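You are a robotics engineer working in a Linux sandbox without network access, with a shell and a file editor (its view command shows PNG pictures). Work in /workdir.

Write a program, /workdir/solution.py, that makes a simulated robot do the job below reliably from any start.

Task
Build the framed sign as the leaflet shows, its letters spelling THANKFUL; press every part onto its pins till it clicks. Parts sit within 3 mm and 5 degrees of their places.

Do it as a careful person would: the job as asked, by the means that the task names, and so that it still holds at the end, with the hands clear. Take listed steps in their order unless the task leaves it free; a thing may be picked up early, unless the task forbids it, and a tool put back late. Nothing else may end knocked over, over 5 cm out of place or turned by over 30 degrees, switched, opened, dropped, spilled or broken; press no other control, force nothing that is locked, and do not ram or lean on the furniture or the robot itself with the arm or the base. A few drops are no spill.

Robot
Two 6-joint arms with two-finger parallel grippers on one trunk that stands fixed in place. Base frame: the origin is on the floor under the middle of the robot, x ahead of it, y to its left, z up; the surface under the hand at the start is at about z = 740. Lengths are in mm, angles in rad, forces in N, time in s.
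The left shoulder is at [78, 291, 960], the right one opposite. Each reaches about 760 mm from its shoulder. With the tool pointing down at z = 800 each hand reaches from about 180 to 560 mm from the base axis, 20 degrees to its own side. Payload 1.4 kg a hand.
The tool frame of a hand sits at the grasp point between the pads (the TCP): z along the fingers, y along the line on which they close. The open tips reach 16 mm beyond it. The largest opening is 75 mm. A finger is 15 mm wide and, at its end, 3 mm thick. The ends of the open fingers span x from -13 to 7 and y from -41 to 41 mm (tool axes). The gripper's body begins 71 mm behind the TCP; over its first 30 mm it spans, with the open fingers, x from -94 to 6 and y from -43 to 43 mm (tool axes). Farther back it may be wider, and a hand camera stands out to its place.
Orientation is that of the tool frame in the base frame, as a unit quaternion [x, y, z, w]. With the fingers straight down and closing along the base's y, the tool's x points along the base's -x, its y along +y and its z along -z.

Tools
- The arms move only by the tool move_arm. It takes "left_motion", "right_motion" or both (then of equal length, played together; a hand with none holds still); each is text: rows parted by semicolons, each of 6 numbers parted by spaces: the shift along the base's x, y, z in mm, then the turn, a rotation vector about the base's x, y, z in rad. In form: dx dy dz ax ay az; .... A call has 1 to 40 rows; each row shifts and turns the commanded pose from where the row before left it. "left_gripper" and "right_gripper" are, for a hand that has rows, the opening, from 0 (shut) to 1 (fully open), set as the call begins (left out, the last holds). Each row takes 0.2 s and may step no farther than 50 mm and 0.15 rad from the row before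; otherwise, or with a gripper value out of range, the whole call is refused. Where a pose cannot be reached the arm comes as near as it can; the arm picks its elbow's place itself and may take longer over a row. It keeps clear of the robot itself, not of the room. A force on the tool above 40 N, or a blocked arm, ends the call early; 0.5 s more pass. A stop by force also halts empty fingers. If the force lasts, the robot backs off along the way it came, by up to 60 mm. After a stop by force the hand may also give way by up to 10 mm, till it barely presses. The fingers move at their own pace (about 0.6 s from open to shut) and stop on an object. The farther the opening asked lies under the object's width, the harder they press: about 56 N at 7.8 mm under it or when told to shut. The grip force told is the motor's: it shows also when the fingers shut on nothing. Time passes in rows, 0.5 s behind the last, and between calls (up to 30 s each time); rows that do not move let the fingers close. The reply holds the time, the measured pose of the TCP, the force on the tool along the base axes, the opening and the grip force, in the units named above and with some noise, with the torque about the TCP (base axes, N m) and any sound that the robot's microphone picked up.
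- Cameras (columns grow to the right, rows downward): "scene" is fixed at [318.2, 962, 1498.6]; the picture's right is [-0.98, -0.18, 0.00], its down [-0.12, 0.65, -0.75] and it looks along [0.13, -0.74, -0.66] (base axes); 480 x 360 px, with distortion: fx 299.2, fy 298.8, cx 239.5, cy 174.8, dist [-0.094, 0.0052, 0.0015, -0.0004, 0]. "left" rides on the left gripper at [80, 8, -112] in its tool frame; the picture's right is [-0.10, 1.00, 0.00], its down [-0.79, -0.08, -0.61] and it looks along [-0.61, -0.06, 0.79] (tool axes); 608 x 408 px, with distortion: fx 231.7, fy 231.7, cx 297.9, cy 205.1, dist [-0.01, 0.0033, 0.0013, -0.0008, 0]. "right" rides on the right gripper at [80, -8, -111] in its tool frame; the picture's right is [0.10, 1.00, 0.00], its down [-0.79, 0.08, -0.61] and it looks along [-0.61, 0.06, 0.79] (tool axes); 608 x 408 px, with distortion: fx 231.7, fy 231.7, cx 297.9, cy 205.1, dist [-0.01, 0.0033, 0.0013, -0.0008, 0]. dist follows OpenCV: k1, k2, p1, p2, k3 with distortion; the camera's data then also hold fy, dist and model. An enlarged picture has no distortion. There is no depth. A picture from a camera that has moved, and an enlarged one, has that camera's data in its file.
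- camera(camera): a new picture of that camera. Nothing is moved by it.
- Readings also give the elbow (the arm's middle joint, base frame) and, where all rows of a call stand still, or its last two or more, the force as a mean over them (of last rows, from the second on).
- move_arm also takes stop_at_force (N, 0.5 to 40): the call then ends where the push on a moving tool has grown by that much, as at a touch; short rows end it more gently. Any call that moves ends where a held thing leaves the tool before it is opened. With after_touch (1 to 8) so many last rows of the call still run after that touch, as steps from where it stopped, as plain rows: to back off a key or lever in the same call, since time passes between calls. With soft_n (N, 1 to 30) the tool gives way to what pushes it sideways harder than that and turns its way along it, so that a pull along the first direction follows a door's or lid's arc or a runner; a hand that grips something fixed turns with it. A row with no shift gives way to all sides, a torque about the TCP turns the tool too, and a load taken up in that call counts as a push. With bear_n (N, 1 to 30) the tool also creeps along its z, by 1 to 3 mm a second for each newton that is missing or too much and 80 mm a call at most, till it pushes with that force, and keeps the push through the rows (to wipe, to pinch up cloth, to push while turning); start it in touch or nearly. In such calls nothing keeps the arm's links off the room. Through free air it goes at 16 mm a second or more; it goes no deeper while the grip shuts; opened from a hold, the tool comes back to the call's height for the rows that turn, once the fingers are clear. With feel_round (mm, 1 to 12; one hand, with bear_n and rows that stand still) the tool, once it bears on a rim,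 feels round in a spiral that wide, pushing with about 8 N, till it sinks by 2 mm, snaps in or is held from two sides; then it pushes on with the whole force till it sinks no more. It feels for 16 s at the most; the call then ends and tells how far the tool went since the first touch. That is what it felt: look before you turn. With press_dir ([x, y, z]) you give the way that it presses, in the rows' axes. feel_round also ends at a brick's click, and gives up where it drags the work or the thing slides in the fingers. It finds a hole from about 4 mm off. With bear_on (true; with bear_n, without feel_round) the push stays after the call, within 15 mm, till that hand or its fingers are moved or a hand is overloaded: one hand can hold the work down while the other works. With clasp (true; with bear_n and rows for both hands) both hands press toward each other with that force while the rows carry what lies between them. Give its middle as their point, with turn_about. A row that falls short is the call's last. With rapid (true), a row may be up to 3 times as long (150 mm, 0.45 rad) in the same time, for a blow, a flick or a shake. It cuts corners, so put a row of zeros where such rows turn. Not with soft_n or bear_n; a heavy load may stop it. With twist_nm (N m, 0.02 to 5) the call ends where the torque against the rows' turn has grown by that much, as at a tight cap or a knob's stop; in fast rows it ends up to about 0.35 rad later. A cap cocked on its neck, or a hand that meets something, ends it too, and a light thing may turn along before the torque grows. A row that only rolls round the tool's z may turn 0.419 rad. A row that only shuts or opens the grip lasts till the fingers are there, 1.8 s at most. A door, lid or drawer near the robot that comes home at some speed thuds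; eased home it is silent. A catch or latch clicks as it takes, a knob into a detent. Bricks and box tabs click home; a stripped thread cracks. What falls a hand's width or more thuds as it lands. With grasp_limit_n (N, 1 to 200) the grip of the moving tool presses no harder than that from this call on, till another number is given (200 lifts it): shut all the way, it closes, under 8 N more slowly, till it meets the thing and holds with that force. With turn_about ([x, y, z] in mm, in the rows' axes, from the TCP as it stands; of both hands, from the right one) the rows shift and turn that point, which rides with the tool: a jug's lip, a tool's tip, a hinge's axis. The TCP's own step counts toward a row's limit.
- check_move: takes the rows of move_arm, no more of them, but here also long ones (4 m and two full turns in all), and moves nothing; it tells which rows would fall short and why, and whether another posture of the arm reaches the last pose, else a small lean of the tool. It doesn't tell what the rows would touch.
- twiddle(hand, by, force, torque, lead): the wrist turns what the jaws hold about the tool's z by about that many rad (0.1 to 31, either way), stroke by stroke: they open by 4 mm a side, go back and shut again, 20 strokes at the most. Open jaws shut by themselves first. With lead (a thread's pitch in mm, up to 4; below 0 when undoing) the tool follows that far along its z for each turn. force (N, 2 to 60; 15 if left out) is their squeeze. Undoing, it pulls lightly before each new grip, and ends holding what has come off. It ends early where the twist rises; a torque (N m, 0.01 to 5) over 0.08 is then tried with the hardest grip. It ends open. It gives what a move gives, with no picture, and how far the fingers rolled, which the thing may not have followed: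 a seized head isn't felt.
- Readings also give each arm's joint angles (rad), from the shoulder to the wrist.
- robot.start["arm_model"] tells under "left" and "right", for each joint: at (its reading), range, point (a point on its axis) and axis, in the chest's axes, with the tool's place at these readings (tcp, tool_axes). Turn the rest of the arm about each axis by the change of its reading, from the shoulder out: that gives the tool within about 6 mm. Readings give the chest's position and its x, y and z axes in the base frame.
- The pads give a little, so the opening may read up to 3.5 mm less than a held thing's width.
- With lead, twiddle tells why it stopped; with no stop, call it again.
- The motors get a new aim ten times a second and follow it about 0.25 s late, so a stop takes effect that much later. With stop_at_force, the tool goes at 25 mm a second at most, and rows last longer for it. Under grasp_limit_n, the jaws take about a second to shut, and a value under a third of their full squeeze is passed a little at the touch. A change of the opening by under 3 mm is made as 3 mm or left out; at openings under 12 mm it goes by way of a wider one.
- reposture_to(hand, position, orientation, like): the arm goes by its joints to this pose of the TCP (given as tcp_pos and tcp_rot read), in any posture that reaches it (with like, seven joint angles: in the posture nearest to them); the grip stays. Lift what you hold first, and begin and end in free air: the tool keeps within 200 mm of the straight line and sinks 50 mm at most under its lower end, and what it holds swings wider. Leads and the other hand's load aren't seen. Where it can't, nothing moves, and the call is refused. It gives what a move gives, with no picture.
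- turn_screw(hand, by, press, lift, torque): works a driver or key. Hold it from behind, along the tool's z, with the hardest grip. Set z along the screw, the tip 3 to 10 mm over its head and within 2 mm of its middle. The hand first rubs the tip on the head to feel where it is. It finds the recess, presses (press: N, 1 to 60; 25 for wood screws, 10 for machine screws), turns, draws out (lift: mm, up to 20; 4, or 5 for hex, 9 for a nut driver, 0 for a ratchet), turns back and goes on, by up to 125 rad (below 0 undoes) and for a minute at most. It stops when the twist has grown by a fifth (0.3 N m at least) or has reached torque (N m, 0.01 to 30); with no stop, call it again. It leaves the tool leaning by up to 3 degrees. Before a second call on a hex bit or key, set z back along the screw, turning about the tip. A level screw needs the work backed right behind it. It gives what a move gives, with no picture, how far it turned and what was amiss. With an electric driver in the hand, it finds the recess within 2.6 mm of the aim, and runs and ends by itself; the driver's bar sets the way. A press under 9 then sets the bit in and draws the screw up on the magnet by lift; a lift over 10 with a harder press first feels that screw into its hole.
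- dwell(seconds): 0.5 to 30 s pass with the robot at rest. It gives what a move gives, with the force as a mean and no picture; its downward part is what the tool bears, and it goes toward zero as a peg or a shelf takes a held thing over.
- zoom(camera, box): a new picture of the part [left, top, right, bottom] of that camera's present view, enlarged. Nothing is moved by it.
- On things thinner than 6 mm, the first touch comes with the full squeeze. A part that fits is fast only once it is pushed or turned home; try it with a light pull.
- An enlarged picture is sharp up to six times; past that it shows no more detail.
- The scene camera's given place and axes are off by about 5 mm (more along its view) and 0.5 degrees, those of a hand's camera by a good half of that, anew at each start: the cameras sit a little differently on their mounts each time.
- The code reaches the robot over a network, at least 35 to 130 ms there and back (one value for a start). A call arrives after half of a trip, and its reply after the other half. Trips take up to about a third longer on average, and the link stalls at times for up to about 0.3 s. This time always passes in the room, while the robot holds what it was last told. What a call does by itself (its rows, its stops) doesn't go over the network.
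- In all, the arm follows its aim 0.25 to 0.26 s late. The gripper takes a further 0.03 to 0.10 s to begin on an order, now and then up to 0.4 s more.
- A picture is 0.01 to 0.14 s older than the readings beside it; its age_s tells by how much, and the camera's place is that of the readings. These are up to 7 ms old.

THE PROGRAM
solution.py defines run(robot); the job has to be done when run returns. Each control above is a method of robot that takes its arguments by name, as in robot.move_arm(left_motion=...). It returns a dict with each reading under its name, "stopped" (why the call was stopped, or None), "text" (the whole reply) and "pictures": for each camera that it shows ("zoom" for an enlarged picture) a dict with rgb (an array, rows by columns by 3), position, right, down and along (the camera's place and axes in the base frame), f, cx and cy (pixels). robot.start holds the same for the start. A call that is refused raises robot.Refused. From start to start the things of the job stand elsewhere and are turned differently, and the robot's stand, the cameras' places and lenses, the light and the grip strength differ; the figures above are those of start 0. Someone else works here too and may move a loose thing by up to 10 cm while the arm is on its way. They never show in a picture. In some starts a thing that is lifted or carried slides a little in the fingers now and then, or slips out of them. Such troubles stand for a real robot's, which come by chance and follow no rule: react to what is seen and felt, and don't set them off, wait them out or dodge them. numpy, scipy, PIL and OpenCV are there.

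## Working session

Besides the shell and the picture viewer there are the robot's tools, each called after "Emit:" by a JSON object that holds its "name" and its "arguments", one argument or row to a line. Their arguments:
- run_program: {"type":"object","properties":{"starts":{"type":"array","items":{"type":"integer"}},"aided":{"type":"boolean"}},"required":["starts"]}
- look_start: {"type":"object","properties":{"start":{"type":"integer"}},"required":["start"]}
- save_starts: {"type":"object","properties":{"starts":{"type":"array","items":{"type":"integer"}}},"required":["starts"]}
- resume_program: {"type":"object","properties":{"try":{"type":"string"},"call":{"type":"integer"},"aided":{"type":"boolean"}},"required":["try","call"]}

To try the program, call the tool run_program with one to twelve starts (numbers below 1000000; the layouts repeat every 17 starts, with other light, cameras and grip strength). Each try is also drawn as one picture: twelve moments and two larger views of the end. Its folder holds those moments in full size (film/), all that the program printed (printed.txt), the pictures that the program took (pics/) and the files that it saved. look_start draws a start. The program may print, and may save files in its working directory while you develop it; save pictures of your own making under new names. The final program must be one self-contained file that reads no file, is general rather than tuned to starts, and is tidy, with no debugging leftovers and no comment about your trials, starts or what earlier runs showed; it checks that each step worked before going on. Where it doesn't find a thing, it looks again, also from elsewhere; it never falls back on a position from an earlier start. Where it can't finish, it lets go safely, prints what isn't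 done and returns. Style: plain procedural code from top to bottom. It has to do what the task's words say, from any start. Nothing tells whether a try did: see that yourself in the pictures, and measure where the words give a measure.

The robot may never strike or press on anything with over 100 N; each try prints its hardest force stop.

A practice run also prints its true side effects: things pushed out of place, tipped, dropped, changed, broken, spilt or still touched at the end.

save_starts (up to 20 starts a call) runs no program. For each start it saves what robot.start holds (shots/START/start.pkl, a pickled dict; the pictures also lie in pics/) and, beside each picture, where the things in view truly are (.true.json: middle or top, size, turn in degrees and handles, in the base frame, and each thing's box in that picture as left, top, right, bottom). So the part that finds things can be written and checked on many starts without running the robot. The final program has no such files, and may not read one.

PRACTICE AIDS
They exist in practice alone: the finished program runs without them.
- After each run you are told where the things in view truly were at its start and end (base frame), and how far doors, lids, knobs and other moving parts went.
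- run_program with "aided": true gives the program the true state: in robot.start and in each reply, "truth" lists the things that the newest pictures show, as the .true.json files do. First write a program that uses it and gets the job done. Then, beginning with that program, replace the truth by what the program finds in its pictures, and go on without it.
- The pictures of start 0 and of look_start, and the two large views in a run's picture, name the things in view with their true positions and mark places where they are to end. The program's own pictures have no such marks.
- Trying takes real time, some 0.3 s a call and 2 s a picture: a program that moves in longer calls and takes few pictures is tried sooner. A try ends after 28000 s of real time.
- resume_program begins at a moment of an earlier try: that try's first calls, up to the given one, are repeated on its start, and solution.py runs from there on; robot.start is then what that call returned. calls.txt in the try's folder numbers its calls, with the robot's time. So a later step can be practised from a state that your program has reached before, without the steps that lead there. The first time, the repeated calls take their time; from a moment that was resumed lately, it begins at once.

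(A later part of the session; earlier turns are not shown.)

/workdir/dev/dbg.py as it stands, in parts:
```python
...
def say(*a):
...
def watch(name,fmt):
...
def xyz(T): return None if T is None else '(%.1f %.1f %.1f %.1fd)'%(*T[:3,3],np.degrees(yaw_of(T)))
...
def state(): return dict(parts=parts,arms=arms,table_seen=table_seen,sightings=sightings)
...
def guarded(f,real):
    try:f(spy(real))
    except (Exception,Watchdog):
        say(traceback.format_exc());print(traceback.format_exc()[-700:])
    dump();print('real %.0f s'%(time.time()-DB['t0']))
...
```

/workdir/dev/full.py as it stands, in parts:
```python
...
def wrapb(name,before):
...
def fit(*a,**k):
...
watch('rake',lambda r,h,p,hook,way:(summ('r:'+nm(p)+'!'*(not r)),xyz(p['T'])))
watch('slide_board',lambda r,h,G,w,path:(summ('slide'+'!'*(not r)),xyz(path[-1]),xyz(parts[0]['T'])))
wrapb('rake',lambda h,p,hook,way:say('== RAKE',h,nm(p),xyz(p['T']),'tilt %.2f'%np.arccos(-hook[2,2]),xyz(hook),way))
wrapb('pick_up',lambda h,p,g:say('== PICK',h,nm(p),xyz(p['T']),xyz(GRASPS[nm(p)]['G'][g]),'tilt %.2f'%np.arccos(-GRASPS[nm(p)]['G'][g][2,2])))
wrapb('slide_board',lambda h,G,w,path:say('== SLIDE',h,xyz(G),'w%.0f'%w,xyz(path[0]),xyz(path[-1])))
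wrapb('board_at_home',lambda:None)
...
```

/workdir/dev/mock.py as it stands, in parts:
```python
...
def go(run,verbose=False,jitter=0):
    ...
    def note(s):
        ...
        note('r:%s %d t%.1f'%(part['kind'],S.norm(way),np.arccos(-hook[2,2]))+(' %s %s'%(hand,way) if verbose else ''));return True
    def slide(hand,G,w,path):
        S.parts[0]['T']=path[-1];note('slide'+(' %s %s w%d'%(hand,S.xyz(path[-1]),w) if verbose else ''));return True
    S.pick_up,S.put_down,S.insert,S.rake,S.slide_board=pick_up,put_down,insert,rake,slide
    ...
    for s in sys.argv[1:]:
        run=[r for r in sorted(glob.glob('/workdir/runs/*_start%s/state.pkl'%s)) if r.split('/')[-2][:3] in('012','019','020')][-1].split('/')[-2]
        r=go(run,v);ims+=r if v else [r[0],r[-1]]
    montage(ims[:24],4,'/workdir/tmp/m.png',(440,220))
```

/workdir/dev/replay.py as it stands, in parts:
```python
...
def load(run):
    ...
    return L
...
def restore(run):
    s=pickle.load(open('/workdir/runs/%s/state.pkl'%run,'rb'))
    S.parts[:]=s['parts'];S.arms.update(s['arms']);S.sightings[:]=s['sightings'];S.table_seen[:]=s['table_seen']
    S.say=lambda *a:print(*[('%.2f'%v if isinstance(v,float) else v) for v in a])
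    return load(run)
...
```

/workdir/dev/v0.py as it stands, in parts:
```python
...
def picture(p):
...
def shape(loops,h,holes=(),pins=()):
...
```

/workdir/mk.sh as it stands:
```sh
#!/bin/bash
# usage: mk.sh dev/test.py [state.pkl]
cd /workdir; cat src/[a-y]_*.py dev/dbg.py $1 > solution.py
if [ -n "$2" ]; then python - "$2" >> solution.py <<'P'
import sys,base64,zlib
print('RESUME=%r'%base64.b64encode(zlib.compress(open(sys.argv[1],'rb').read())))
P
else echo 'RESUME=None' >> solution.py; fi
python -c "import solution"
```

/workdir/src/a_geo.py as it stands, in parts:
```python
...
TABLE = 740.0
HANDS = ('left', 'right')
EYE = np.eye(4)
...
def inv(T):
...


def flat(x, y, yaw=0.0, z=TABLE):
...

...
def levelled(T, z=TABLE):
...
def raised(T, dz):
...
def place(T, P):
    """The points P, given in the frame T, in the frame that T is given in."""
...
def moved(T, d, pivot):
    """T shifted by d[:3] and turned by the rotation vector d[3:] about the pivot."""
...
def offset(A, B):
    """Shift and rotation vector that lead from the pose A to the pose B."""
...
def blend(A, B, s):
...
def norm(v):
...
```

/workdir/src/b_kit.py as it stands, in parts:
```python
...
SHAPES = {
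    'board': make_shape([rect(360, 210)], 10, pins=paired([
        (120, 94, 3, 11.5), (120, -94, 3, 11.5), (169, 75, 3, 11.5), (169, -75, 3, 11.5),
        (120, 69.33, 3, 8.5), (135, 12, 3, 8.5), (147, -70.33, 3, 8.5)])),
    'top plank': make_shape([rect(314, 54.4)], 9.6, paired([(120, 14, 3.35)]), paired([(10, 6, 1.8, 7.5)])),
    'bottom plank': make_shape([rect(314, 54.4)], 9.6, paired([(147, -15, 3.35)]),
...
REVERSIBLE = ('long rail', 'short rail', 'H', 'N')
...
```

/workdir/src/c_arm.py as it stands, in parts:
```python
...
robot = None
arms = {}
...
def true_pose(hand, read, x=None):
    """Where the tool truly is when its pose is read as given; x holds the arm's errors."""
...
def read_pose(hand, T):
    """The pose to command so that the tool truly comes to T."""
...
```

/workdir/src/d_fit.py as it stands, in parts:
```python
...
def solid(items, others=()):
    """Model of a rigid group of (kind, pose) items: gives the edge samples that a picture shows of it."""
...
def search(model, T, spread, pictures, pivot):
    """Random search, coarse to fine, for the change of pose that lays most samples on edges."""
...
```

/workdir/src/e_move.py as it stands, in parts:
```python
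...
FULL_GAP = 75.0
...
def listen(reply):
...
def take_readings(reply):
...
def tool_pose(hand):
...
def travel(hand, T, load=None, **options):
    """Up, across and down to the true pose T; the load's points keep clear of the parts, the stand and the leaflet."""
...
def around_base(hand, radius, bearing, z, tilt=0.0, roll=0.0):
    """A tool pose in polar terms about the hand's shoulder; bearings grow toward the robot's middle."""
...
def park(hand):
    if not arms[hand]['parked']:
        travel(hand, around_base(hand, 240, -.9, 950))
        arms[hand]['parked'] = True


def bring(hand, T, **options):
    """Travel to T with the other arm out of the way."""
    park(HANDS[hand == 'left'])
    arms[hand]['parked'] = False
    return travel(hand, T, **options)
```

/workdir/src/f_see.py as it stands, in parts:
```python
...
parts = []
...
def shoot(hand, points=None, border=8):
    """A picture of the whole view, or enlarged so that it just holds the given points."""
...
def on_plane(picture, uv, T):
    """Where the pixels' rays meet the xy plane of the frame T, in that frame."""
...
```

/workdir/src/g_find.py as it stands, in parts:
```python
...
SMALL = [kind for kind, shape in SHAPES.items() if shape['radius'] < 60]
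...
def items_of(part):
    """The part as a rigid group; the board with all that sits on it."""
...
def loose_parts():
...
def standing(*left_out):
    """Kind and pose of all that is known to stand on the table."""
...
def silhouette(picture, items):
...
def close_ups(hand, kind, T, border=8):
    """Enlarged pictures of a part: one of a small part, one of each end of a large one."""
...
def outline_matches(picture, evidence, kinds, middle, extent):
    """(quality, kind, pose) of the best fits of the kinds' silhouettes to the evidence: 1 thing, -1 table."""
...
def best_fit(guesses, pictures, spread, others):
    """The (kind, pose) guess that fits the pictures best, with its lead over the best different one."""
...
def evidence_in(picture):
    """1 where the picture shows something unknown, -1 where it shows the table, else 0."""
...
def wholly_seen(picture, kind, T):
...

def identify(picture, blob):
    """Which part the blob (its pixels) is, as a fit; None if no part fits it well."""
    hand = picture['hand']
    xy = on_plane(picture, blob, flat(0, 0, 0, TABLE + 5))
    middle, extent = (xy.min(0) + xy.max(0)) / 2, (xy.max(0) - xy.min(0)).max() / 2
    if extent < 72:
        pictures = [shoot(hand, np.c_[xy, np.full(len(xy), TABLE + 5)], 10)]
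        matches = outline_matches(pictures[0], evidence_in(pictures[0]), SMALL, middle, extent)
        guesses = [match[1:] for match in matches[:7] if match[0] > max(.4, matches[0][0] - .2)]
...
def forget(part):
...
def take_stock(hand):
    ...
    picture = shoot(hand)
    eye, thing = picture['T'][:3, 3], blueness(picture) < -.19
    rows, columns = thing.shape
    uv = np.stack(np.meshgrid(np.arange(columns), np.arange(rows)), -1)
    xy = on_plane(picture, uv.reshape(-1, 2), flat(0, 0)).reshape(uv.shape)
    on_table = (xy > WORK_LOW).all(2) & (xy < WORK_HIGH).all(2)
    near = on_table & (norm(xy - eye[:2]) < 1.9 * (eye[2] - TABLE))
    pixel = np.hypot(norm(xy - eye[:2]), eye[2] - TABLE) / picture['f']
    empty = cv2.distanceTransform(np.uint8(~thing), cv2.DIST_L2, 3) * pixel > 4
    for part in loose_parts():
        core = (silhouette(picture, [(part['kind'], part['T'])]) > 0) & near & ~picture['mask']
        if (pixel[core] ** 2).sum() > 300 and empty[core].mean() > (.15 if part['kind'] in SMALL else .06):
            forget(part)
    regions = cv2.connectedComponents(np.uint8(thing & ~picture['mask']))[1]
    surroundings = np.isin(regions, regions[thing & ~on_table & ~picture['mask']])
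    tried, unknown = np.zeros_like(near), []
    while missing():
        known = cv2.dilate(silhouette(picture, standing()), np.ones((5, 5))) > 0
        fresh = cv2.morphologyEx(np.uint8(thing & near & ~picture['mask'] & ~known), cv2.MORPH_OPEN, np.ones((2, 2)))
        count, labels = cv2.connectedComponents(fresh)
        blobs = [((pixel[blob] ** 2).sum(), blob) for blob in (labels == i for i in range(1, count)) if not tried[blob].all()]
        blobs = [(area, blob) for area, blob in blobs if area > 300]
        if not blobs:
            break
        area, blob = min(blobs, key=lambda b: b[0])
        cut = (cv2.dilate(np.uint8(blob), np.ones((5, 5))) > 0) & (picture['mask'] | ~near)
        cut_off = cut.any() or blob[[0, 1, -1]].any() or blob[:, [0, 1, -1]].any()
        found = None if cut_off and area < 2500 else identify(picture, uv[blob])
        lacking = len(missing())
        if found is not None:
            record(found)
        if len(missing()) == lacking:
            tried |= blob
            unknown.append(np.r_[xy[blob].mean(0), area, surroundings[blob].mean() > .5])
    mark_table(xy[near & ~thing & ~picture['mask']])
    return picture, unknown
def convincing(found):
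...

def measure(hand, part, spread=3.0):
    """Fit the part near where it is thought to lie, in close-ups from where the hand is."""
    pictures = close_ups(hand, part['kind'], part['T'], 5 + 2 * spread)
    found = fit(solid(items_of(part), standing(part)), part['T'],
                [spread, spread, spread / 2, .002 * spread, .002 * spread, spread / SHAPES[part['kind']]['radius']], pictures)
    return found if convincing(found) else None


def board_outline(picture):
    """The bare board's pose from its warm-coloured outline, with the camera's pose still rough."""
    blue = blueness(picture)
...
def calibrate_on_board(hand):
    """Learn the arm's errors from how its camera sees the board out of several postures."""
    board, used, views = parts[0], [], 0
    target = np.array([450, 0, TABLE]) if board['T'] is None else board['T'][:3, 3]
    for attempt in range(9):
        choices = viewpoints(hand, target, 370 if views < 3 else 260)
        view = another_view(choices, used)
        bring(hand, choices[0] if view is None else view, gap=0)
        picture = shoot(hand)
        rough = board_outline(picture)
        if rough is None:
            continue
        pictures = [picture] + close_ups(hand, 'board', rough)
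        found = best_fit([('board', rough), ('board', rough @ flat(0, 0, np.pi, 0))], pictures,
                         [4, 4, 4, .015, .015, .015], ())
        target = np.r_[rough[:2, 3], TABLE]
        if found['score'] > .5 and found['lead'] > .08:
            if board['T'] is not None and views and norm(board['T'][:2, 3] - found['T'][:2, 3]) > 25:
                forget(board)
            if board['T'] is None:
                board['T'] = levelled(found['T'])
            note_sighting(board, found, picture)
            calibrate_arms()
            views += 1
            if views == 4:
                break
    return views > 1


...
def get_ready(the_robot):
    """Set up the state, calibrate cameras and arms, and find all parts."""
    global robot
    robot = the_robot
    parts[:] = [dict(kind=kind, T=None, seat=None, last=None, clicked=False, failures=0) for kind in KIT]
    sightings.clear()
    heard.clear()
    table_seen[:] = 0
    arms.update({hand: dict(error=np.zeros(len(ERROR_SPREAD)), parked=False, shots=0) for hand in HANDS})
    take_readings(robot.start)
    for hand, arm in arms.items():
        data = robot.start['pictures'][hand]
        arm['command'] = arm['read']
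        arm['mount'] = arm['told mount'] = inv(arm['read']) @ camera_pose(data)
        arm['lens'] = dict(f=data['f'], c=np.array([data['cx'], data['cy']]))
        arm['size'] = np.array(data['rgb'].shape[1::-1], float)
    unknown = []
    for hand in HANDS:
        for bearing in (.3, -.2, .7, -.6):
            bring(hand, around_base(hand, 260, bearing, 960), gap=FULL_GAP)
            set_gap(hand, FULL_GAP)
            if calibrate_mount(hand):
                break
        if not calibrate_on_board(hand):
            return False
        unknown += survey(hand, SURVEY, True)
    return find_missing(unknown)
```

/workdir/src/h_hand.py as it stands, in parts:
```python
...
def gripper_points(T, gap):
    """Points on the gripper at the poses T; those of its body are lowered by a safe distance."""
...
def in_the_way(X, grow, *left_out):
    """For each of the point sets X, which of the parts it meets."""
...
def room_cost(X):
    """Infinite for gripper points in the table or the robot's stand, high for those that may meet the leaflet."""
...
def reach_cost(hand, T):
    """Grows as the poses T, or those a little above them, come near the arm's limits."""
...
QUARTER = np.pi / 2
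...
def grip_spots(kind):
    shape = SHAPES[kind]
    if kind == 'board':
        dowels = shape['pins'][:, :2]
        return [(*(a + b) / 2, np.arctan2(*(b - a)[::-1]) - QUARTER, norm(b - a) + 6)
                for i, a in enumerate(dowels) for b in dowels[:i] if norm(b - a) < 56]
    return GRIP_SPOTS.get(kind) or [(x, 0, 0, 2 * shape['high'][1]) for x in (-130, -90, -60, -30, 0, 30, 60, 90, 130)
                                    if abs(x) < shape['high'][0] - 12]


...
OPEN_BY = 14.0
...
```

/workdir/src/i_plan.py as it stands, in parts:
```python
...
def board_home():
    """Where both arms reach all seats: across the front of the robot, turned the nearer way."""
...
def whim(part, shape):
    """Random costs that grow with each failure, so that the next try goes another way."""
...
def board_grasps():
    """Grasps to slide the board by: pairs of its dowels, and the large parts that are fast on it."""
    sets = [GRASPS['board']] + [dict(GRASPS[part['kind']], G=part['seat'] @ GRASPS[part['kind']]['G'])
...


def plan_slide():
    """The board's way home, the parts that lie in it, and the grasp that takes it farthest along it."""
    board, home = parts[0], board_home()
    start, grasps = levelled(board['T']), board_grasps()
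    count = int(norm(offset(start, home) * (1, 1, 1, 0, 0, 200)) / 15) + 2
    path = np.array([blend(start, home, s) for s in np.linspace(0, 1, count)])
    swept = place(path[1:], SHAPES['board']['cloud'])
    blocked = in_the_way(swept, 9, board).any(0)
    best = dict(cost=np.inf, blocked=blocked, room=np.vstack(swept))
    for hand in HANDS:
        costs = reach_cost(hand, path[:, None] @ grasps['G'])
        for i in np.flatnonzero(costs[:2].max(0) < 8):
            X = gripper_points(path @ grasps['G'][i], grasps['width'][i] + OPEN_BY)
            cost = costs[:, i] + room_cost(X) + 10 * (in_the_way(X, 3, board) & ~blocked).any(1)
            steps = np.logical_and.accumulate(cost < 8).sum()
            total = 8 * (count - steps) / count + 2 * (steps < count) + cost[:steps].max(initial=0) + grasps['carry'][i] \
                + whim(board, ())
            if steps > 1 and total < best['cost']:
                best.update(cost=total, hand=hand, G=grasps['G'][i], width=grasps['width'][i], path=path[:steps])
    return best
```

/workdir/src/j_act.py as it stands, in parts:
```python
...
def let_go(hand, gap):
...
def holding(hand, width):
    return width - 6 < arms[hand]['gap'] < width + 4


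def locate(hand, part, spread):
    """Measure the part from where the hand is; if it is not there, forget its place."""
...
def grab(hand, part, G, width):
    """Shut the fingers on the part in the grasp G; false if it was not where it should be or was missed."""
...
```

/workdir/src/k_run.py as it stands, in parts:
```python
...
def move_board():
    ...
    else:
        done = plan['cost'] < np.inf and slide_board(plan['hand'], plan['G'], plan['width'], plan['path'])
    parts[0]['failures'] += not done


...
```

```bash
cd /workdir; cat > tmp/ed.py <<'E'
import re
def sub(f,a,b,n=1):
    s=open('/workdir/'+f).read()
    assert s.count(a)>=1,(f,a)
    assert n!=1 or s.count(a)==1,(f,a,s.count(a))
    open('/workdir/'+f,'w').write(s.replace(a,b))
def setdef(f,name,new):
    s=open('/workdir/'+f).read()
    m=re.search(r'^def %s\(.*?(?=^\S|\Z)'%name,s[:],re.S|re.M)
    assert m,name
    start=m.start();m2=re.compile(r'^\S',re.M).search(s,s.index('\n',start)+1)
    end=m2.start() if m2 else len(s)
    open('/workdir/'+f,'w').write(s[:start]+(new.strip('\n')+('\n\n\n' if m2 else '\n') if new else '')+s[end:])
E
cat > tmp/e.py <<'E'
from ed import *
setdef('src/e_move.py','send','''
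def play(paths, **options):
    """Play each hand's poses, as they are to be read, one a row. The reply of a call that ended early has 'short' set."""
    for first in range(0, max(map(len, paths.values())), 40):
        chunks = {hand: [arms[hand]['command'], *poses[first:first + 40]] for hand, poses in paths.items()}
        rows = {hand + '_motion': ';'.join(' '.join('%.5f' % v for v in offset(a, b)) for a, b in zip(chunk, chunk[1:]))
                for hand, chunk in chunks.items()}
        reply = take_readings(listen(robot.move_arm(**rows, **options)))
        reply['short'] = bool(reply['stopped']) or 'out of reach' in reply['text']
        for hand, chunk in chunks.items():
            arms[hand]['command'] = arms[hand]['read'] if reply['short'] else chunk[-1]
        if reply['short']:
            break
    return reply


def send(hand, poses, gap=None, **options):
    if gap is not None:
        options[hand + '_gripper'] = float(np.clip(gap / FULL_GAP, 0, 1))
    return play({hand: poses}, **options)
''')
sub('src/e_move.py',"""    if not arms[hand]['parked']:
        travel(hand, around_base(hand, 240, -.9, 950))
        arms[hand]['parked'] = True""","""    if not arms[hand]['stays']:
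        travel(hand, around_base(hand, 240, -.9, 950))
        arms[hand]['stays'] = True""")
sub('src/e_move.py',"arms[hand]['parked'] = False","arms[hand]['stays'] = False")
sub('src/g_find.py',"parked=False","stays=False")
sub('src/g_find.py','''    empty = cv2.distanceTransform(np.uint8(~thing), cv2.DIST_L2, 3) * pixel > 4
    for part in loose_parts():
        core = (silhouette(picture, [(part['kind'], part['T'])]) > 0) & near & ~picture['mask']
        if (pixel[core] ** 2).sum() > 300 and empty[core].mean() > (.15 if part['kind'] in SMALL else .06):
            forget(part)
''','''    empty = (cv2.distanceTransform(np.uint8(~thing), cv2.DIST_L2, 3) - 3) * pixel > 3
    for part in loose_parts():
        core = (silhouette(picture, [(part['kind'], part['T'])]) > 0) & near & ~picture['mask'] & (pixel < 2.2)
        if (pixel[core] ** 2).sum() > 300 and empty[core].mean() > .12 \\
                and fit(solid(items_of(part), standing(part)), part['T'], [3, 3, 3, .01, .01, .02], [picture])['score'] < .6:
            forget(part)
''')
setdef('src/g_find.py','identify','''
def large_guesses(picture, middle, extent, area):
    """Which large parts, at which poses, a blob may be; the likeliest first."""
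    evidence, light = evidence_in(picture), picture['pixels'][..., 1]
    if parts[0]['T'] is None and area > 25000:
        matches = outline_matches(picture, evidence, ['board'], middle, extent)[:1]
    else:
        dark = np.minimum(evidence, np.where(light < .95 * np.median(light[evidence < 0]), 1, -np.abs(evidence)))
        matches = outline_matches(picture, evidence, ['top plank', 'long rail', 'short rail'], middle, extent)
        matches += outline_matches(picture, np.float32(dark), ['word plank'], middle, extent)
        matches = [match for match in matches if match[0] > .45 and wholly_seen(picture, *match[1:])]
    if not matches:
        return []
    quality, kind, T = max(matches, key=lambda match: match[0] + .2 * (match[1] == 'word plank'))
    alike = ['top plank', 'bottom plank'] if kind == 'top plank' else [kind]
    return [(k, T @ flat(0, 0, a, 0)) for k in alike for a in ((0,) if k in REVERSIBLE else (0, np.pi))] \\
        + [match[1:] for match in matches if match[0] > quality - .15 and match[1] in REVERSIBLE and match[2] is not T]


def identify(picture, blob, area):
    """Which part the blob (its pixels) is, as a fit; None if no part fits it well."""
    hand = picture['hand']
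    xy = on_plane(picture, blob, flat(0, 0, 0, TABLE + 5))
    middle, extent = (xy.min(0) + xy.max(0)) / 2, (xy.max(0) - xy.min(0)).max() / 2
    if extent < 72:
        pictures = [shoot(hand, np.c_[xy, np.full(len(xy), TABLE + 5)], 10)]
        matches = outline_matches(pictures[0], evidence_in(pictures[0]), SMALL, middle, extent)
        guesses = [match[1:] for match in matches[:7] if match[0] > max(.4, matches[0][0] - .2)]
        spread = [2, 2, 1.5, .006, .006, .07]
    else:
        guesses = large_guesses(picture, middle, extent, area)
        pictures = close_ups(hand, *guesses[0]) if guesses else []
        spread = [7, 7, 2, .006, .006, .03] if guesses and guesses[0][0] == 'board' else [4, 4, 2, .006, .006, .025]
    if guesses:
        found = best_fit(guesses, pictures, spread, standing())
        kind = found['kind']
        if found['score'] > .5:
            model = solid(items_of(parts[0]) if kind == 'board' else [(kind, EYE)], standing())
            found.update(fit(model, found['T'], [2, 2, 5, .012, .012, .01], pictures))
        if (kind == 'board' or wholly_seen(picture, kind, found['T'])) and found['score'] > .66 and found['lead'] > .1 \\
                and found['marks'] > (.72 if kind == 'short rail' else .35):
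            return dict(found, picture=pictures[0])
''')
sub('src/g_find.py',"identify(picture, uv[blob])","identify(picture, uv[blob], area)")
setdef('src/g_find.py','measure','''
def measure(hand, part, spread=3.0):
    """Fit the part near where it is thought to lie, in close-ups from where the hand is."""
    pictures = close_ups(hand, part['kind'], part['T'], 5 + 2 * spread)
    for s in (spread, 2.5 * spread):
        found = fit(solid(items_of(part), standing(part)), part['T'],
                    [s, s, s / 2, .002 * s, .002 * s, s / SHAPES[part['kind']]['radius']], pictures)
        if convincing(found):
            return found
''')
sub('src/g_find.py','''        if found['score'] > .5 and found['lead'] > .08:
            if board['T'] is not None and views and norm(board['T'][:2, 3] - found['T'][:2, 3]) > 25:
                forget(board)
''','''        askew = views > 2 and found['T'][2, 2] < np.cos(.025)
        if found['score'] > .7 and found['lead'] > .08 and not askew:
            if board['T'] is not None and views and norm(board['T'][:2, 3] - found['T'][:2, 3]) > 25:
                forget(board)
''')
sub('src/h_hand.py','''        dowels = shape['pins'][:, :2]
        return [(*(a + b) / 2, np.arctan2(*(b - a)[::-1]) - QUARTER, norm(b - a) + 6)
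                for i, a in enumerate(dowels) for b in dowels[:i] if norm(b - a) < 56]
''','''        return [(x, y, angle, 2 * radius) for x, y, radius, height in shape['pins'] if height > 10
                for angle in np.arange(6) * np.pi / 6]
''')
sub('src/i_plan.py','''"""Grasps to slide the board by: pairs of its dowels,''','''"""Grasps to slide the board by: its dowels,''')
setdef('src/i_plan.py','plan_slide','''
def plan_slide():
    """The board's way home, the parts that lie in it, and for each hand the grasp that takes it farthest along it."""
    board, home = parts[0], board_home()
    start, grasps = levelled(board['T']), board_grasps()
    count = int(norm(offset(start, home) * (1, 1, 1, 0, 0, 200)) / 13) + 2
    path = np.array([blend(start, home, s) for s in np.linspace(0, 1, count)])
    swept = place(path[1:], SHAPES['board']['cloud'])
    blocked, holds = in_the_way(swept, 9, board).any(0), {}
    for hand, side in zip(HANDS, (1, -1)):
        W, best = path[:, None] @ grasps['G'], np.inf
        costs = np.where(side * (W[..., 1, 3] - path[:, None, 1, 3]) > 40, reach_cost(hand, W), np.inf)
        for i in np.flatnonzero(costs[:2].max(0) < 8):
            X = gripper_points(W[:, i], grasps['width'][i] + OPEN_BY)
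            crossing = np.maximum(25 - (side * (X[..., 1] - path[:, None, 1, 3])).min(1), 0)
            cost = costs[:, i] + room_cost(X) + crossing / 8 + 10 * (in_the_way(X, 3, board) & ~blocked).any(1)
            steps = np.logical_and.accumulate(cost < 8).sum()
            total = 20 * (count - steps) / count + 2 * (steps < count) + cost[:steps].max(initial=0) + grasps['carry'][i] \\
                + whim(board, ())
            if steps > 1 and total < best:
                best, holds[hand] = total, dict(G=grasps['G'][i], width=grasps['width'][i], steps=steps)
    steps = min(hold['steps'] for hold in holds.values()) if len(holds) == 2 else 0
    return dict(blocked=blocked, room=np.vstack(swept), holds=holds, path=path[:steps])
''')
setdef('src/j_act.py','slide_board','''
def slide_board(holds, path):
    """Take the board in both hands, ease it off the table and lead it along the path."""
    board, gripping = parts[0], []
    for hand, hold in holds.items():
        if board['T'] is not None and grab(hand, board, hold['G'], hold['width']):
            gripping.append(hand)
            arms[hand]['stays'] = True
    if len(gripping) == 2:
        lifts = np.r_[2, 4, np.full(len(path), 4), 2, 0]
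        motion = raised(path[[0, 0, *range(len(path)), -1, -1]], lifts) @ inv(path[0])
        play({hand: read_pose(hand, motion @ true_pose(hand, arms[hand]['command'])) for hand in HANDS})
        middle = np.mean([offset(path[-1] @ hold['G'], tool_pose(hand)) for hand, hold in holds.items()], 0)
        board['T'] = levelled(moved(path[-1], middle, path[-1][:3, 3]))
    for hand in gripping:
        let_go(hand, holds[hand]['width'] + OPEN_BY)
        arms[hand]['stays'] = False
    if len(gripping) == 2:
        locate(gripping[-1], board, 6)
    return len(gripping) == 2
''')
sub('src/j_act.py',"return width - 6 < arms","return max(width - 6, 1.5) < arms")
sub('src/k_run.py',"done = plan['cost'] < np.inf and slide_board(plan['hand'], plan['G'], plan['width'], plan['path'])","done = len(plan['path']) > 1 and slide_board(plan['holds'], plan['path'])")
sub('dev/full.py',"watch('slide_board',lambda r,h,G,w,path:","watch('slide_board',lambda r,holds,path:")
sub('dev/full.py',"wrapb('slide_board',lambda h,G,w,path:say('== SLIDE',h,xyz(G),'w%.0f'%w,","wrapb('slide_board',lambda holds,path:say('== SLIDE',[xyz(h['G'])+' t%.1f'%np.arccos(-h['G'][2,2]) for h in holds.values()],")
sub('dev/dbg.py',"say(traceback.format_exc());print(traceback.format_exc()[-700:])","tb=traceback.format_exc();open('tb.txt','w').write(tb);say(tb[-60:] if 'Watchdog' in tb[-40:] else tb[-700:]);print(DB['lines'][-1])")
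sub('dev/mock.py',"""    def slide(hand,G,w,path):
        S.parts[0]['T']=path[-1];note('slide'+(' %s %s w%d'%(hand,S.xyz(path[-1]),w) if verbose else ''));return True""","""    def slide(holds,path):
        S.parts[0]['T']=path[-1];note('slide '+S.xyz(path[-1])+(' %s'%[S.xyz(h['G']) for h in holds.values()] if verbose else ''));return True""")
sub('dev/mock.py',"""        run=[r for r in sorted(glob.glob('/workdir/runs/*_start%s/state.pkl'%s)) if r.split('/')[-2][:3] in('012','019','020')][-1].split('/')[-2]
""","""        run=[r for r in sorted(glob.glob('/workdir/runs/*_start%s/*.pkl'%s),key=lambda r:(-int(r.split('/')[-2][:3]),r)) if 'log' not in r and r.split('/')[-2][:3]>='012' and all(p['T'] is not None and p['seat'] is None for p in pickle.load(open(r,'rb'))['parts'])]
        if not run:print(s,'no state');continue
        run=run[0][14:]
""")
sub('dev/replay.py',"""    s=pickle.load(open('/workdir/runs/%s/state.pkl'%run,'rb'))""","""    s=pickle.load(open('/workdir/runs/'+(run if '/' in run else run+'/state.pkl'),'rb'));run=run.split('/')[0]""")
E
cd tmp && python e.py && cd .. && (cat dev/full.py; echo "LIMITS[:]=[330,1500]") > tmp/t.py; ./mk.sh tmp/t.py; (timeout 560 python dev/mock.py 0 1 2 3 4 5 6 7 8 > tmp/o1.txt 2>&1 &  timeout 560 python dev/mock.py 9 10 11 12 13 14 15 16 > tmp/o2.txt 2>&1; wait); cat tmp/o1.txt tmp/o2.txt | sed 's/ plank//g; s/ PLANK//g' | cut -c1-600
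```

```text
0 no state
019_start1/state.pkl True 40s carries 6 rakes 6 fail []
     c:long rail, c:short rail, c:N, c:K, c:U, slide (333.0 -35.0 740.0 -90.0d), TOP, r:bottom 150 t1.1, BOTTOM, r:word 150 t0.6, WORD, LONG RAIL, LONG RAIL, SHORT RAIL, c:short rail, SHORT RAIL, N, A, r:T 90 t0.6, T, r:H 68 t0.8, H, K, L, U, r:F 90 t0.9, r:F 68 t0.6, F, RIGHT SPRIG, LEFT SPRIG, HEART
019_start2/state.pkl True 42s carries 4 rakes 5 fail []
     c:short rail, c:T, c:U, slide (343.0 -17.2 740.0 -80.7d), slide (333.0 -35.0 740.0 -90.0d), TOP, r:bottom 113 t0.8, BOTTOM, r:word 150 t1.1, r:word 53 t0.3, WORD, LONG RAIL, LONG RAIL, SHORT RAIL, SHORT RAIL, T, H, r:A 38 t0.6, A, r:N 38 t0.6, N, F, L, U, K, LEFT SPRIG, RIGHT SPRIG, c:heart, HEART
019_start3/state.pkl True 35s carries 8 rakes 7 fail []
     c:long rail, slide (333.0 -35.0 740.0 -90.0d), r:top 38 t0.6, c:top, TOP, r:bottom 143 t0.9, BOTTOM, c:N, c:T, r:word 150 t1.1, r:word 52 t0.3, WORD, LONG RAIL, LONG RAIL, c:F, r:short rail 38 t0.3, SHORT RAIL, r:short rail 98 t0.6, SHORT RAIL, N, T, H, c:A, A, F, L, U, c:K, K, LEFT SPRIG, RIGHT SPRIG, r:heart 90 t1.1, c:heart, HEART
012_start4/state.pkl True 37s carries 5 rakes 2 fail []
     c:N, c:K, c:left sprig, slide (333.0 -35.0 740.0 -90.0d), BOTTOM, TOP, r:word 143 t0.6, WORD, LONG RAIL, LONG RAIL, SHORT RAIL, c:short rail, SHORT RAIL, N, A, H, T, L, K, U, c:F, F, LEFT SPRIG, RIGHT SPRIG, r:heart 53 t0.6, HEART
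019_start5/state.pkl True 31s carries 5 rakes 3 fail []
     c:F, c:left sprig, slide (333.0 -35.0 740.0 -90.0d), TOP, r:bottom 83 t0.6, BOTTOM, r:word 150 t0.9, WORD, LONG RAIL, LONG RAIL, SHORT RAIL, c:short rail, SHORT RAIL, N, A, H, c:T, T, U, F, L, c:K, K, RIGHT SPRIG, LEFT SPRIG, r:heart 38 t0.6, HEART
019_start6/state.pkl True 30s carries 5 rakes 5 fail []
     c:N, c:left sprig, slide (333.0 -35.0 740.0 -90.0d), r:top 53 t0.3, TOP, r:bottom 150 t0.9, BOTTOM, r:word 150 t0.8, WORD, LONG RAIL, LONG RAIL, SHORT RAIL, r:short rail 150 t1.0, r:short rail 38 t0.3, SHORT RAIL, N, T, H, c:A, A, K, U, c:L, L, c:F, F, LEFT SPRIG, RIGHT SPRIG, HEART
019_start7/state.pkl True 28s carries 6 rakes 4 fail []
     c:short rail, c:left sprig, slide (333.0 -35.0 740.0 -90.0d), TOP, r:bottom 112 t0.6, BOTTOM, r:word 143 t0.6, WORD, LONG RAIL, LONG RAIL, SHORT RAIL, c:L, c:F, r:short rail 150 t0.9, r:short rail 38 t0.6, SHORT RAIL, N, A, H, T, F, L, U, c:K, K, LEFT SPRIG, RIGHT SPRIG, c:heart, HEART
8 no state
020_start9/ck0125.pkl True 19s carries 2 rakes 6 fail []
     slide (333.0 -35.0 740.0 -90.0d), TOP, r:bottom 68 t0.6, BOTTOM, r:word 150 t1.1, r:word 83 t0.3, WORD, LONG RAIL, LONG RAIL, SHORT RAIL, r:short rail 68 t1.0, SHORT RAIL, N, H, T, r:A 90 t0.6, r:A 38 t0.3, A, U, K, L, c:F, F, RIGHT SPRIG, c:left sprig, LEFT SPRIG, HEART
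012_start10/state.pkl True 35s carries 9 rakes 4 fail []
     c:short rail, c:left sprig, slide (333.0 -35.0 740.0 -90.0d), r:top 38 t0.3, TOP, r:bottom 150 t1.1, r:bottom 68 t0.6, BOTTOM, r:word 143 t0.6, WORD, LONG RAIL, LONG RAIL, SHORT RAIL, SHORT RAIL, H, N, c:T, T, c:A, A, c:F, F, c:K, K, c:U, U, c:L, L, RIGHT SPRIG, LEFT SPRIG, c:heart, HEART
019_start11/state.pkl True 45s carries 7 rakes 6 fail []
     c:long rail, c:short rail, c:N, c:left sprig, c:heart, slide (333.0 -35.0 740.0 -90.0d), TOP, r:bottom 143 t1.0, BOTTOM, r:word 150 t0.8, WORD, LONG RAIL, LONG RAIL, SHORT RAIL, r:short rail 68 t0.8, SHORT RAIL, N, H, T, r:A 90 t1.1, r:A 83 t0.3, A, F, L, U, r:K 90 t1.0, c:K, K, LEFT SPRIG, c:right sprig, RIGHT SPRIG, HEART
019_start12/state.pkl True 58s carries 6 rakes 4 fail []
     c:T, c:N, c:F, c:U, c:left sprig, slide (333.0 -35.0 740.0 -90.0d), TOP, r:bottom 150 t0.9, BOTTOM, r:word 128 t0.6, WORD, LONG RAIL, LONG RAIL, SHORT RAIL, c:A, r:short rail 128 t0.6, SHORT RAIL, A, N, H, T, F, K, U, r:L 83 t0.6, L, RIGHT SPRIG, LEFT SPRIG, HEART
020_start13/ck0206.pkl True 38s carries 5 rakes 6 fail []
     c:T, c:N, c:U, slide (333.0 -35.0 740.0 90.0d), r:top 38 t0.3, TOP, r:bottom 128 t0.8, BOTTOM, r:word 113 t0.3, WORD, LONG RAIL, LONG RAIL, SHORT RAIL, r:short rail 53 t0.3, SHORT RAIL, N, A, T, r:H 53 t0.6, H, U, L, c:K, K, c:F, F, RIGHT SPRIG, LEFT SPRIG, r:heart 82 t0.3, HEART
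14 no state
019_start15/state.pkl True 31s carries 5 rakes 4 fail []
     c:U, c:L, slide (333.0 -35.0 740.0 -90.0d), TOP, r:bottom 127 t0.8, BOTTOM, r:word 150 t0.8, WORD, LONG RAIL, LONG RAIL, SHORT RAIL, SHORT RAIL, A, T, c:N, N, r:H 38 t0.6, H, F, U, L, r:K 90 t1.0, c:K, K, RIGHT SPRIG, c:left sprig, LEFT SPRIG, HEART
019_start16/state.pkl True 37s carries 6 rakes 6 fail []
     c:long rail, c:T, c:A, slide (333.0 -35.0 740.0 -90.0d), TOP, r:bottom 113 t0.6, BOTTOM, r:word 150 t0.8, WORD, LONG RAIL, LONG RAIL, SHORT RAIL, r:short rail 53 t0.3, SHORT RAIL, T, A, r:H 90 t0.6, H, r:N 90 t0.6, N, U, L, K, r:F 90 t1.1, c:F, F, RIGHT SPRIG, c:left sprig, LEFT SPRIG, c:heart, HEART
```

```bash
cd /workdir; (cat dev/full.py; echo "LIMITS[:]=[400,1200]") > tmp/t.py; ./mk.sh tmp/t.py
```

```text
(no output)
```

Emit:
{"name": "run_program", "arguments": {
  "starts": [0,5,9,8,7,14]
}}

```text
start 0: the program ran to its end; ended at 497 s after 401 calls; force stops 0; side effects: ts short0 is still touched; picture: runs/021_start0/film.png
truly, at the start (base frame, mm): sign board middle [358.0, 26.0, 751.0], turned -1.0 degrees; two-pin plank middle [548.0, 325.0, 749.0], turned -97.0 degrees; four-pin plank middle [648.0, 372.0, 749.0], turned -93.0 degrees; word plank middle [640.0, -32.0, 753.0], turned -108.0 degrees; long frame rail middle [437.0, 464.0, 753.0], turned -86.0 degrees; long frame rail middle [309.0, 489.0, 753.0], turned 104.0 degrees; short frame rail middle [549.0, -345.0, 753.0], turned 0.0 degrees; short frame rail middle [717.0, -265.0, 753.0], turned -80.0 degrees; t-shaped letter middle [600.0, -600.0, 745.0], turned -89.0 degrees; h-shaped letter middle [380.0, -345.0, 745.0], turned 124.0 degrees; a-shaped letter middle [439.0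, -165.0, 745.0], turned -146.0 degrees; n-shaped letter middle [211.0, -279.0, 745.0], turned 139.0 degrees; k-shaped letter middle [281.0, -133.0, 745.0], turned -164.0 degrees; f-shaped letter middle [323.0, -211.0, 745.0], turned 89.0 degrees; u-shaped letter middle [668.0, -470.0, 745.0], turned -36.0 degrees; l-shaped letter middle [805.0, -347.0, 745.0], turned -86.0 degrees
truly, at the end (base frame, mm): sign board middle [332.0, -37.0, 751.0], turned -89.0 degrees; two-pin plank middle [387.0, -36.0, 759.0], turned -89.0 degrees; four-pin plank middle [277.0, -37.0, 759.0], turned -89.0 degrees; word plank middle [332.0, -37.0, 763.0], turned -89.0 degrees; long frame rail middle [426.0, -35.0, 764.0], turned 91.0 degrees; long frame rail middle [238.0, -38.0, 764.0], turned -89.0 degrees; short frame rail middle [335.0, -206.0, 764.0], turned -89.0 degrees; short frame rail middle [717.0, -265.0, 753.0], turned -80.0 degrees; t-shaped letter middle [600.0, -600.0, 745.0], turned -89.0 degrees; h-shaped letter middle [380.0, -345.0, 745.0], turned 124.0 degrees; a-shaped letter middle [372.0, -270.0, 745.0], turned 95.0 degrees; n-shaped letter middle [211.0, -279.0, 745.0], turned 139.0 degrees; k-shaped letter middle [294.0, -278.0, 745.0], turned -108.0 degrees; f-shaped letter middle [373.0, -401.0, 745.0], turned 126.0 degrees; u-shaped letter middle [668.0, -470.0, 745.0], turned -36.0 degrees; l-shaped letter middle [805.0, -347.0, 745.0], turned -86.0 degrees
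401 t497                        ^^^^^^^^^^^^^^^^
<run_path>.Watchdog

real 481 s
c:A c:K c:F slide TOP PLANK r:bottom BOTTOM PLANK r:word WORD PLANK LONG RAIL LONG RAIL

start 5: the program ran to its end; ended at 465 s after 401 calls; force stops 0; side effects: ts long0 is still touched; picture: runs/021_start5/film.png
truly, at the start (base frame, mm): sign board middle [500.0, 0.0, 751.0], turned -90.0 degrees; two-pin plank middle [536.0, 424.0, 749.0], turned -92.0 degrees; four-pin plank middle [640.0, 442.0, 749.0], turned -87.0 degrees; word plank middle [691.0, -59.0, 753.0], turned -96.0 degrees; long frame rail middle [460.0, 364.0, 753.0], turned 91.0 degrees; long frame rail middle [310.0, 404.0, 753.0], turned -90.0 degrees; short frame rail middle [683.0, -263.0, 753.0], turned -99.0 degrees; short frame rail middle [392.0, -620.0, 753.0], turned 117.0 degrees; t-shaped letter middle [718.0, -399.0, 745.0], turned -28.0 degrees; h-shaped letter middle [536.0, -465.0, 745.0], turned -119.0 degrees; a-shaped letter middle [390.0, -387.0, 745.0], turned 79.0 degrees; n-shaped letter middle [459.0, -371.0, 745.0], turned -166.0 degrees; k-shaped letter middle [407.0, -263.0, 745.0], turned -12.0 degrees; f-shaped letter middle [322.0, -117.0, 745.0], turned 106.0 degrees; u-shaped letter middle [312.0, -395.0, 745.0], turned 147.0 degrees; l-shaped letter middle [590.0, -346.0, 745.0], turned -145.0 degrees
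truly, at the end (base frame, mm): sign board middle [339.0, -29.0, 751.0], turned -90.0 degrees; two-pin plank middle [395.0, -29.0, 759.0], turned -90.0 degrees; four-pin plank middle [284.0, -30.0, 759.0], turned -90.0 degrees; word plank middle [339.0, -29.0, 763.0], turned -90.0 degrees; long frame rail middle [244.0, -31.0, 778.0], turned -90.0 degrees; long frame rail middle [310.0, 404.0, 753.0], turned -90.0 degrees; short frame rail middle [683.0, -263.0, 753.0], turned -99.0 degrees; short frame rail middle [392.0, -620.0, 753.0], turned 117.0 degrees; t-shaped letter middle [718.0, -399.0, 745.0], turned -28.0 degrees; h-shaped letter middle [536.0, -465.0, 745.0], turned -119.0 degrees; a-shaped letter middle [390.0, -387.0, 745.0], turned 79.0 degrees; n-shaped letter middle [459.0, -371.0, 745.0], turned -166.0 degrees; k-shaped letter middle [407.0, -263.0, 745.0], turned -12.0 degrees; f-shaped letter middle [332.0, -265.0, 745.0], turned 141.0 degrees; u-shaped letter middle [312.0, -395.0, 745.0], turned 147.0 degrees; l-shaped letter middle [590.0, -346.0, 745.0], turned -145.0 degrees
401 t465                        ^^^^^^^^^^^^^^^^
<run_path>.Watchdog

real 464 s
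c:F c:leftS slide TOP PLANK! TOP PLANK r:bottom BOTTOM PLANK r:word WORD PLANK

start 9: the program ran to its end; ended at 242 s after 196 calls; force stops 0; side effects: none; picture: runs/021_start9/film.png
truly, at the start (base frame, mm): sign board middle [415.0, -37.0, 751.0], turned -164.0 degrees; two-pin plank middle [508.0, 331.0, 749.0], turned -91.0 degrees; four-pin plank middle [624.0, 291.0, 749.0], turned 89.0 degrees; word plank middle [702.0, -77.0, 753.0], turned -89.0 degrees; long frame rail middle [312.0, 462.0, 753.0], turned 94.0 degrees; long frame rail middle [397.0, 433.0, 753.0], turned -87.0 degrees; short frame rail middle [473.0, -378.0, 753.0], turned 0.0 degrees; short frame rail middle [596.0, -330.0, 753.0], turned 2.0 degrees; t-shaped letter middle [313.0, -448.0, 745.0], turned 70.0 degrees; h-shaped letter middle [527.0, -375.0, 745.0], turned 143.0 degrees; a-shaped letter middle [677.0, -354.0, 745.0], turned -62.0 degrees; n-shaped letter middle [386.0, -356.0, 745.0], turned -111.0 degrees; k-shaped letter middle [534.0, -249.0, 745.0], turned 103.0 degrees; u-shaped letter middle [410.0, -289.0, 745.0], turned -101.0 degrees; l-shaped letter middle [245.0, -611.0, 745.0], turned -137.0 degrees; olive sprig middle [393.0, 233.0, 745.0], turned 175.0 degrees
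truly, at the end (base frame, mm): sign board middle [333.0, -33.0, 751.0], turned -90.0 degrees; two-pin plank middle [388.0, -34.0, 759.0], turned -90.0 degrees; four-pin plank middle [278.0, -33.0, 759.0], turned -90.0 degrees; word plank middle [702.0, -77.0, 753.0], turned -89.0 degrees; long frame rail middle [312.0, 462.0, 753.0], turned 94.0 degrees; long frame rail middle [397.0, 433.0, 753.0], turned -87.0 degrees; short frame rail middle [473.0, -378.0, 753.0], turned 0.0 degrees; short frame rail middle [596.0, -330.0, 753.0], turned 2.0 degrees; t-shaped letter middle [313.0, -448.0, 745.0], turned 70.0 degrees; h-shaped letter middle [527.0, -375.0, 745.0], turned 143.0 degrees; a-shaped letter middle [677.0, -354.0, 745.0], turned -62.0 degrees; n-shaped letter middle [386.0, -356.0, 745.0], turned -111.0 degrees; k-shaped letter middle [534.0, -249.0, 745.0], turned 103.0 degrees; f-shaped letter middle [705.0, -279.0, 745.0], turned 13.0 degrees; u-shaped letter middle [410.0, -289.0, 745.0], turned -101.0 degrees; l-shaped letter middle [245.0, -611.0, 745.0], turned -137.0 degrees
Not done: word plank, long rail, long rail, short rail, short rail, T, H, A, N, K, F, U, L, left sprig, right sprig, heart
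real 279 s
slide TOP PLANK r:bottom BOTTOM PLANK

start 8: the program ran to its end; ended at 416 s after 326 calls; force stops 1, the hardest at 40 N; side effects: none; picture: runs/021_start8/film.png
truly, at the start (base frame, mm): sign board middle [504.0, 19.0, 751.0], turned -92.0 degrees; two-pin plank middle [546.0, 392.0, 749.0], turned -91.0 degrees; four-pin plank middle [743.0, 353.0, 749.0], turned 72.0 degrees; word plank middle [670.0, 0.0, 753.0], turned -90.0 degrees; long frame rail middle [341.0, 505.0, 753.0], turned 117.0 degrees; long frame rail middle [474.0, 425.0, 753.0], turned -84.0 degrees; short frame rail middle [389.0, -354.0, 753.0], turned -91.0 degrees; short frame rail middle [616.0, -338.0, 753.0], turned 0.0 degrees; t-shaped letter middle [348.0, -33.0, 745.0], turned -106.0 degrees; h-shaped letter middle [559.0, -294.0, 745.0], turned 174.0 degrees; a-shaped letter middle [395.0, -435.0, 745.0], turned -28.0 degrees; n-shaped letter middle [430.0, -239.0, 745.0], turned 113.0 degrees; k-shaped letter middle [300.0, -159.0, 745.0], turned 49.0 degrees; f-shaped letter middle [227.0, -235.0, 745.0], turned -92.0 degrees; u-shaped letter middle [244.0, -313.0, 745.0], turned 22.0 degrees; l-shaped letter middle [587.0, -525.0, 745.0], turned -91.0 degrees
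truly, at the end (base frame, mm): sign board middle [339.0, -32.0, 751.0], turned -87.0 degrees; two-pin plank middle [394.0, -29.0, 759.0], turned -87.0 degrees; four-pin plank middle [284.0, -35.0, 759.0], turned -87.0 degrees; word plank middle [670.0, 0.0, 753.0], turned -90.0 degrees; long frame rail middle [341.0, 505.0, 753.0], turned 117.0 degrees; long frame rail middle [474.0, 425.0, 753.0], turned -84.0 degrees; short frame rail middle [389.0, -354.0, 753.0], turned -91.0 degrees; short frame rail middle [616.0, -338.0, 753.0], turned 0.0 degrees; t-shaped letter middle [337.0, 212.0, 745.0], turned 43.0 degrees; h-shaped letter middle [559.0, -294.0, 745.0], turned 174.0 degrees; a-shaped letter middle [395.0, -435.0, 745.0], turned -28.0 degrees; n-shaped letter middle [401.0, -277.0, 745.0], turned 34.0 degrees; k-shaped letter middle [318.0, -269.0, 745.0], turned 112.0 degrees; f-shaped letter middle [271.0, -410.0, 745.0], turned -165.0 degrees; u-shaped letter middle [244.0, -313.0, 745.0], turned 22.0 degrees; l-shaped letter middle [587.0, -525.0, 745.0], turned -91.0 degrees
Not done: word plank, long rail, long rail, short rail, short rail, T, H, A, N, K, F, U, L, left sprig, right sprig, heart
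real 445 s
c:T c:N c:K c:F slide TOP PLANK r:bottom BOTTOM PLANK

start 7: the program ran to its end; ended at 478 s after 401 calls; force stops 0; side effects: none; picture: runs/021_start7/film.png
truly, at the start (base frame, mm): sign board middle [388.0, -47.0, 751.0], turned -10.0 degrees; two-pin plank middle [565.0, 358.0, 749.0], turned -92.0 degrees; four-pin plank middle [666.0, 322.0, 749.0], turned -90.0 degrees; word plank middle [654.0, -16.0, 753.0], turned -100.0 degrees; long frame rail middle [325.0, 382.0, 753.0], turned 122.0 degrees; long frame rail middle [488.0, 390.0, 753.0], turned -91.0 degrees; short frame rail middle [321.0, -331.0, 753.0], turned 6.0 degrees; short frame rail middle [746.0, -319.0, 753.0], turned 172.0 degrees; t-shaped letter middle [426.0, -489.0, 745.0], turned -110.0 degrees; h-shaped letter middle [522.0, -481.0, 745.0], turned -119.0 degrees; a-shaped letter middle [246.0, -413.0, 745.0], turned 73.0 degrees; n-shaped letter middle [533.0, -319.0, 745.0], turned -173.0 degrees; k-shaped letter middle [431.0, -679.0, 745.0], turned -7.0 degrees; f-shaped letter middle [651.0, -348.0, 745.0], turned 80.0 degrees; u-shaped letter middle [399.0, -364.0, 745.0], turned -50.0 degrees; l-shaped letter middle [575.0, -246.0, 745.0], turned -40.0 degrees
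truly, at the end (base frame, mm): sign board middle [331.0, -38.0, 751.0], turned -90.0 degrees; two-pin plank middle [387.0, -38.0, 759.0], turned -90.0 degrees; four-pin plank middle [276.0, -37.0, 759.0], turned -90.0 degrees; word plank middle [331.0, -38.0, 763.0], turned -90.0 degrees; long frame rail middle [325.0, 382.0, 753.0], turned 122.0 degrees; long frame rail middle [237.0, -37.0, 764.0], turned 90.0 degrees; short frame rail middle [318.0, -352.0, 753.0], turned -155.0 degrees; short frame rail middle [746.0, -319.0, 753.0], turned 172.0 degrees; t-shaped letter middle [426.0, -489.0, 745.0], turned -110.0 degrees; h-shaped letter middle [522.0, -481.0, 745.0], turned -119.0 degrees; a-shaped letter middle [246.0, -413.0, 745.0], turned 73.0 degrees; n-shaped letter middle [533.0, -319.0, 745.0], turned -173.0 degrees; k-shaped letter middle [431.0, -679.0, 745.0], turned -7.0 degrees; f-shaped letter middle [651.0, -348.0, 745.0], turned 80.0 degrees; u-shaped letter middle [399.0, -364.0, 745.0], turned -50.0 degrees; l-shaped letter middle [575.0, -246.0, 745.0], turned -40.0 degrees
401 t478                        ^^^^^^^^^^^^^^^^
<run_path>.Watchdog

real 488 s
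nopick:shortR nopick:shortR nopick:shortR c:shortR c:leftS slide TOP PLANK r:bottom BOTTOM PLANK! BOTTOM PLANK r:word WORD PLANK LONG RAIL

start 14: the program ran to its end; ended at 395 s after 297 calls; force stops 0; side effects: none; picture: runs/021_start14/film.png
truly, at the start (base frame, mm): sign board middle [432.0, -5.0, 751.0], turned 8.0 degrees; two-pin plank middle [542.0, 403.0, 749.0], turned -88.0 degrees; four-pin plank middle [638.0, 369.0, 749.0], turned -96.0 degrees; word plank middle [688.0, 6.0, 753.0], turned -91.0 degrees; long frame rail middle [246.0, 506.0, 753.0], turned -107.0 degrees; long frame rail middle [458.0, 342.0, 753.0], turned -95.0 degrees; short frame rail middle [542.0, -290.0, 753.0], turned -11.0 degrees; short frame rail middle [610.0, -348.0, 753.0], turned -1.0 degrees; t-shaped letter middle [729.0, -390.0, 745.0], turned 119.0 degrees; h-shaped letter middle [424.0, -176.0, 745.0], turned 119.0 degrees; a-shaped letter middle [439.0, -416.0, 745.0], turned 176.0 degrees; n-shaped letter middle [418.0, -271.0, 745.0], turned 53.0 degrees; k-shaped letter middle [438.0, -547.0, 745.0], turned -166.0 degrees; f-shaped letter middle [636.0, -514.0, 745.0], turned -99.0 degrees; u-shaped letter middle [348.0, -191.0, 745.0], turned 167.0 degrees; l-shaped letter middle [770.0, -302.0, 745.0], turned 4.0 degrees
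truly, at the end (base frame, mm): sign board middle [332.0, -35.0, 751.0], turned 89.0 degrees; two-pin plank middle [277.0, -35.0, 759.0], turned 89.0 degrees; four-pin plank middle [387.0, -36.0, 759.0], turned 89.0 degrees; word plank middle [688.0, 6.0, 753.0], turned -91.0 degrees; long frame rail middle [246.0, 506.0, 753.0], turned -107.0 degrees; long frame rail middle [384.0, 342.0, 753.0], turned 115.0 degrees; short frame rail middle [542.0, -290.0, 753.0], turned -11.0 degrees; short frame rail middle [610.0, -348.0, 753.0], turned -1.0 degrees; t-shaped letter middle [729.0, -390.0, 745.0], turned 119.0 degrees; h-shaped letter middle [340.0, -284.0, 745.0], turned -140.0 degrees; a-shaped letter middle [439.0, -416.0, 745.0], turned 176.0 degrees; n-shaped letter middle [418.0, -271.0, 745.0], turned 53.0 degrees; k-shaped letter middle [438.0, -547.0, 745.0], turned -166.0 degrees; f-shaped letter middle [636.0, -514.0, 745.0], turned -99.0 degrees; u-shaped letter middle [330.0, -355.0, 745.0], turned 29.0 degrees; l-shaped letter middle [770.0, -302.0, 745.0], turned 4.0 degrees
Not done: word plank, long rail, long rail, short rail, short rail, T, H, A, N, K, F, U, L, left sprig, right sprig, heart
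real 422 s
c:longR c:H c:U slide TOP PLANK r:bottom BOTTOM PLANK
```

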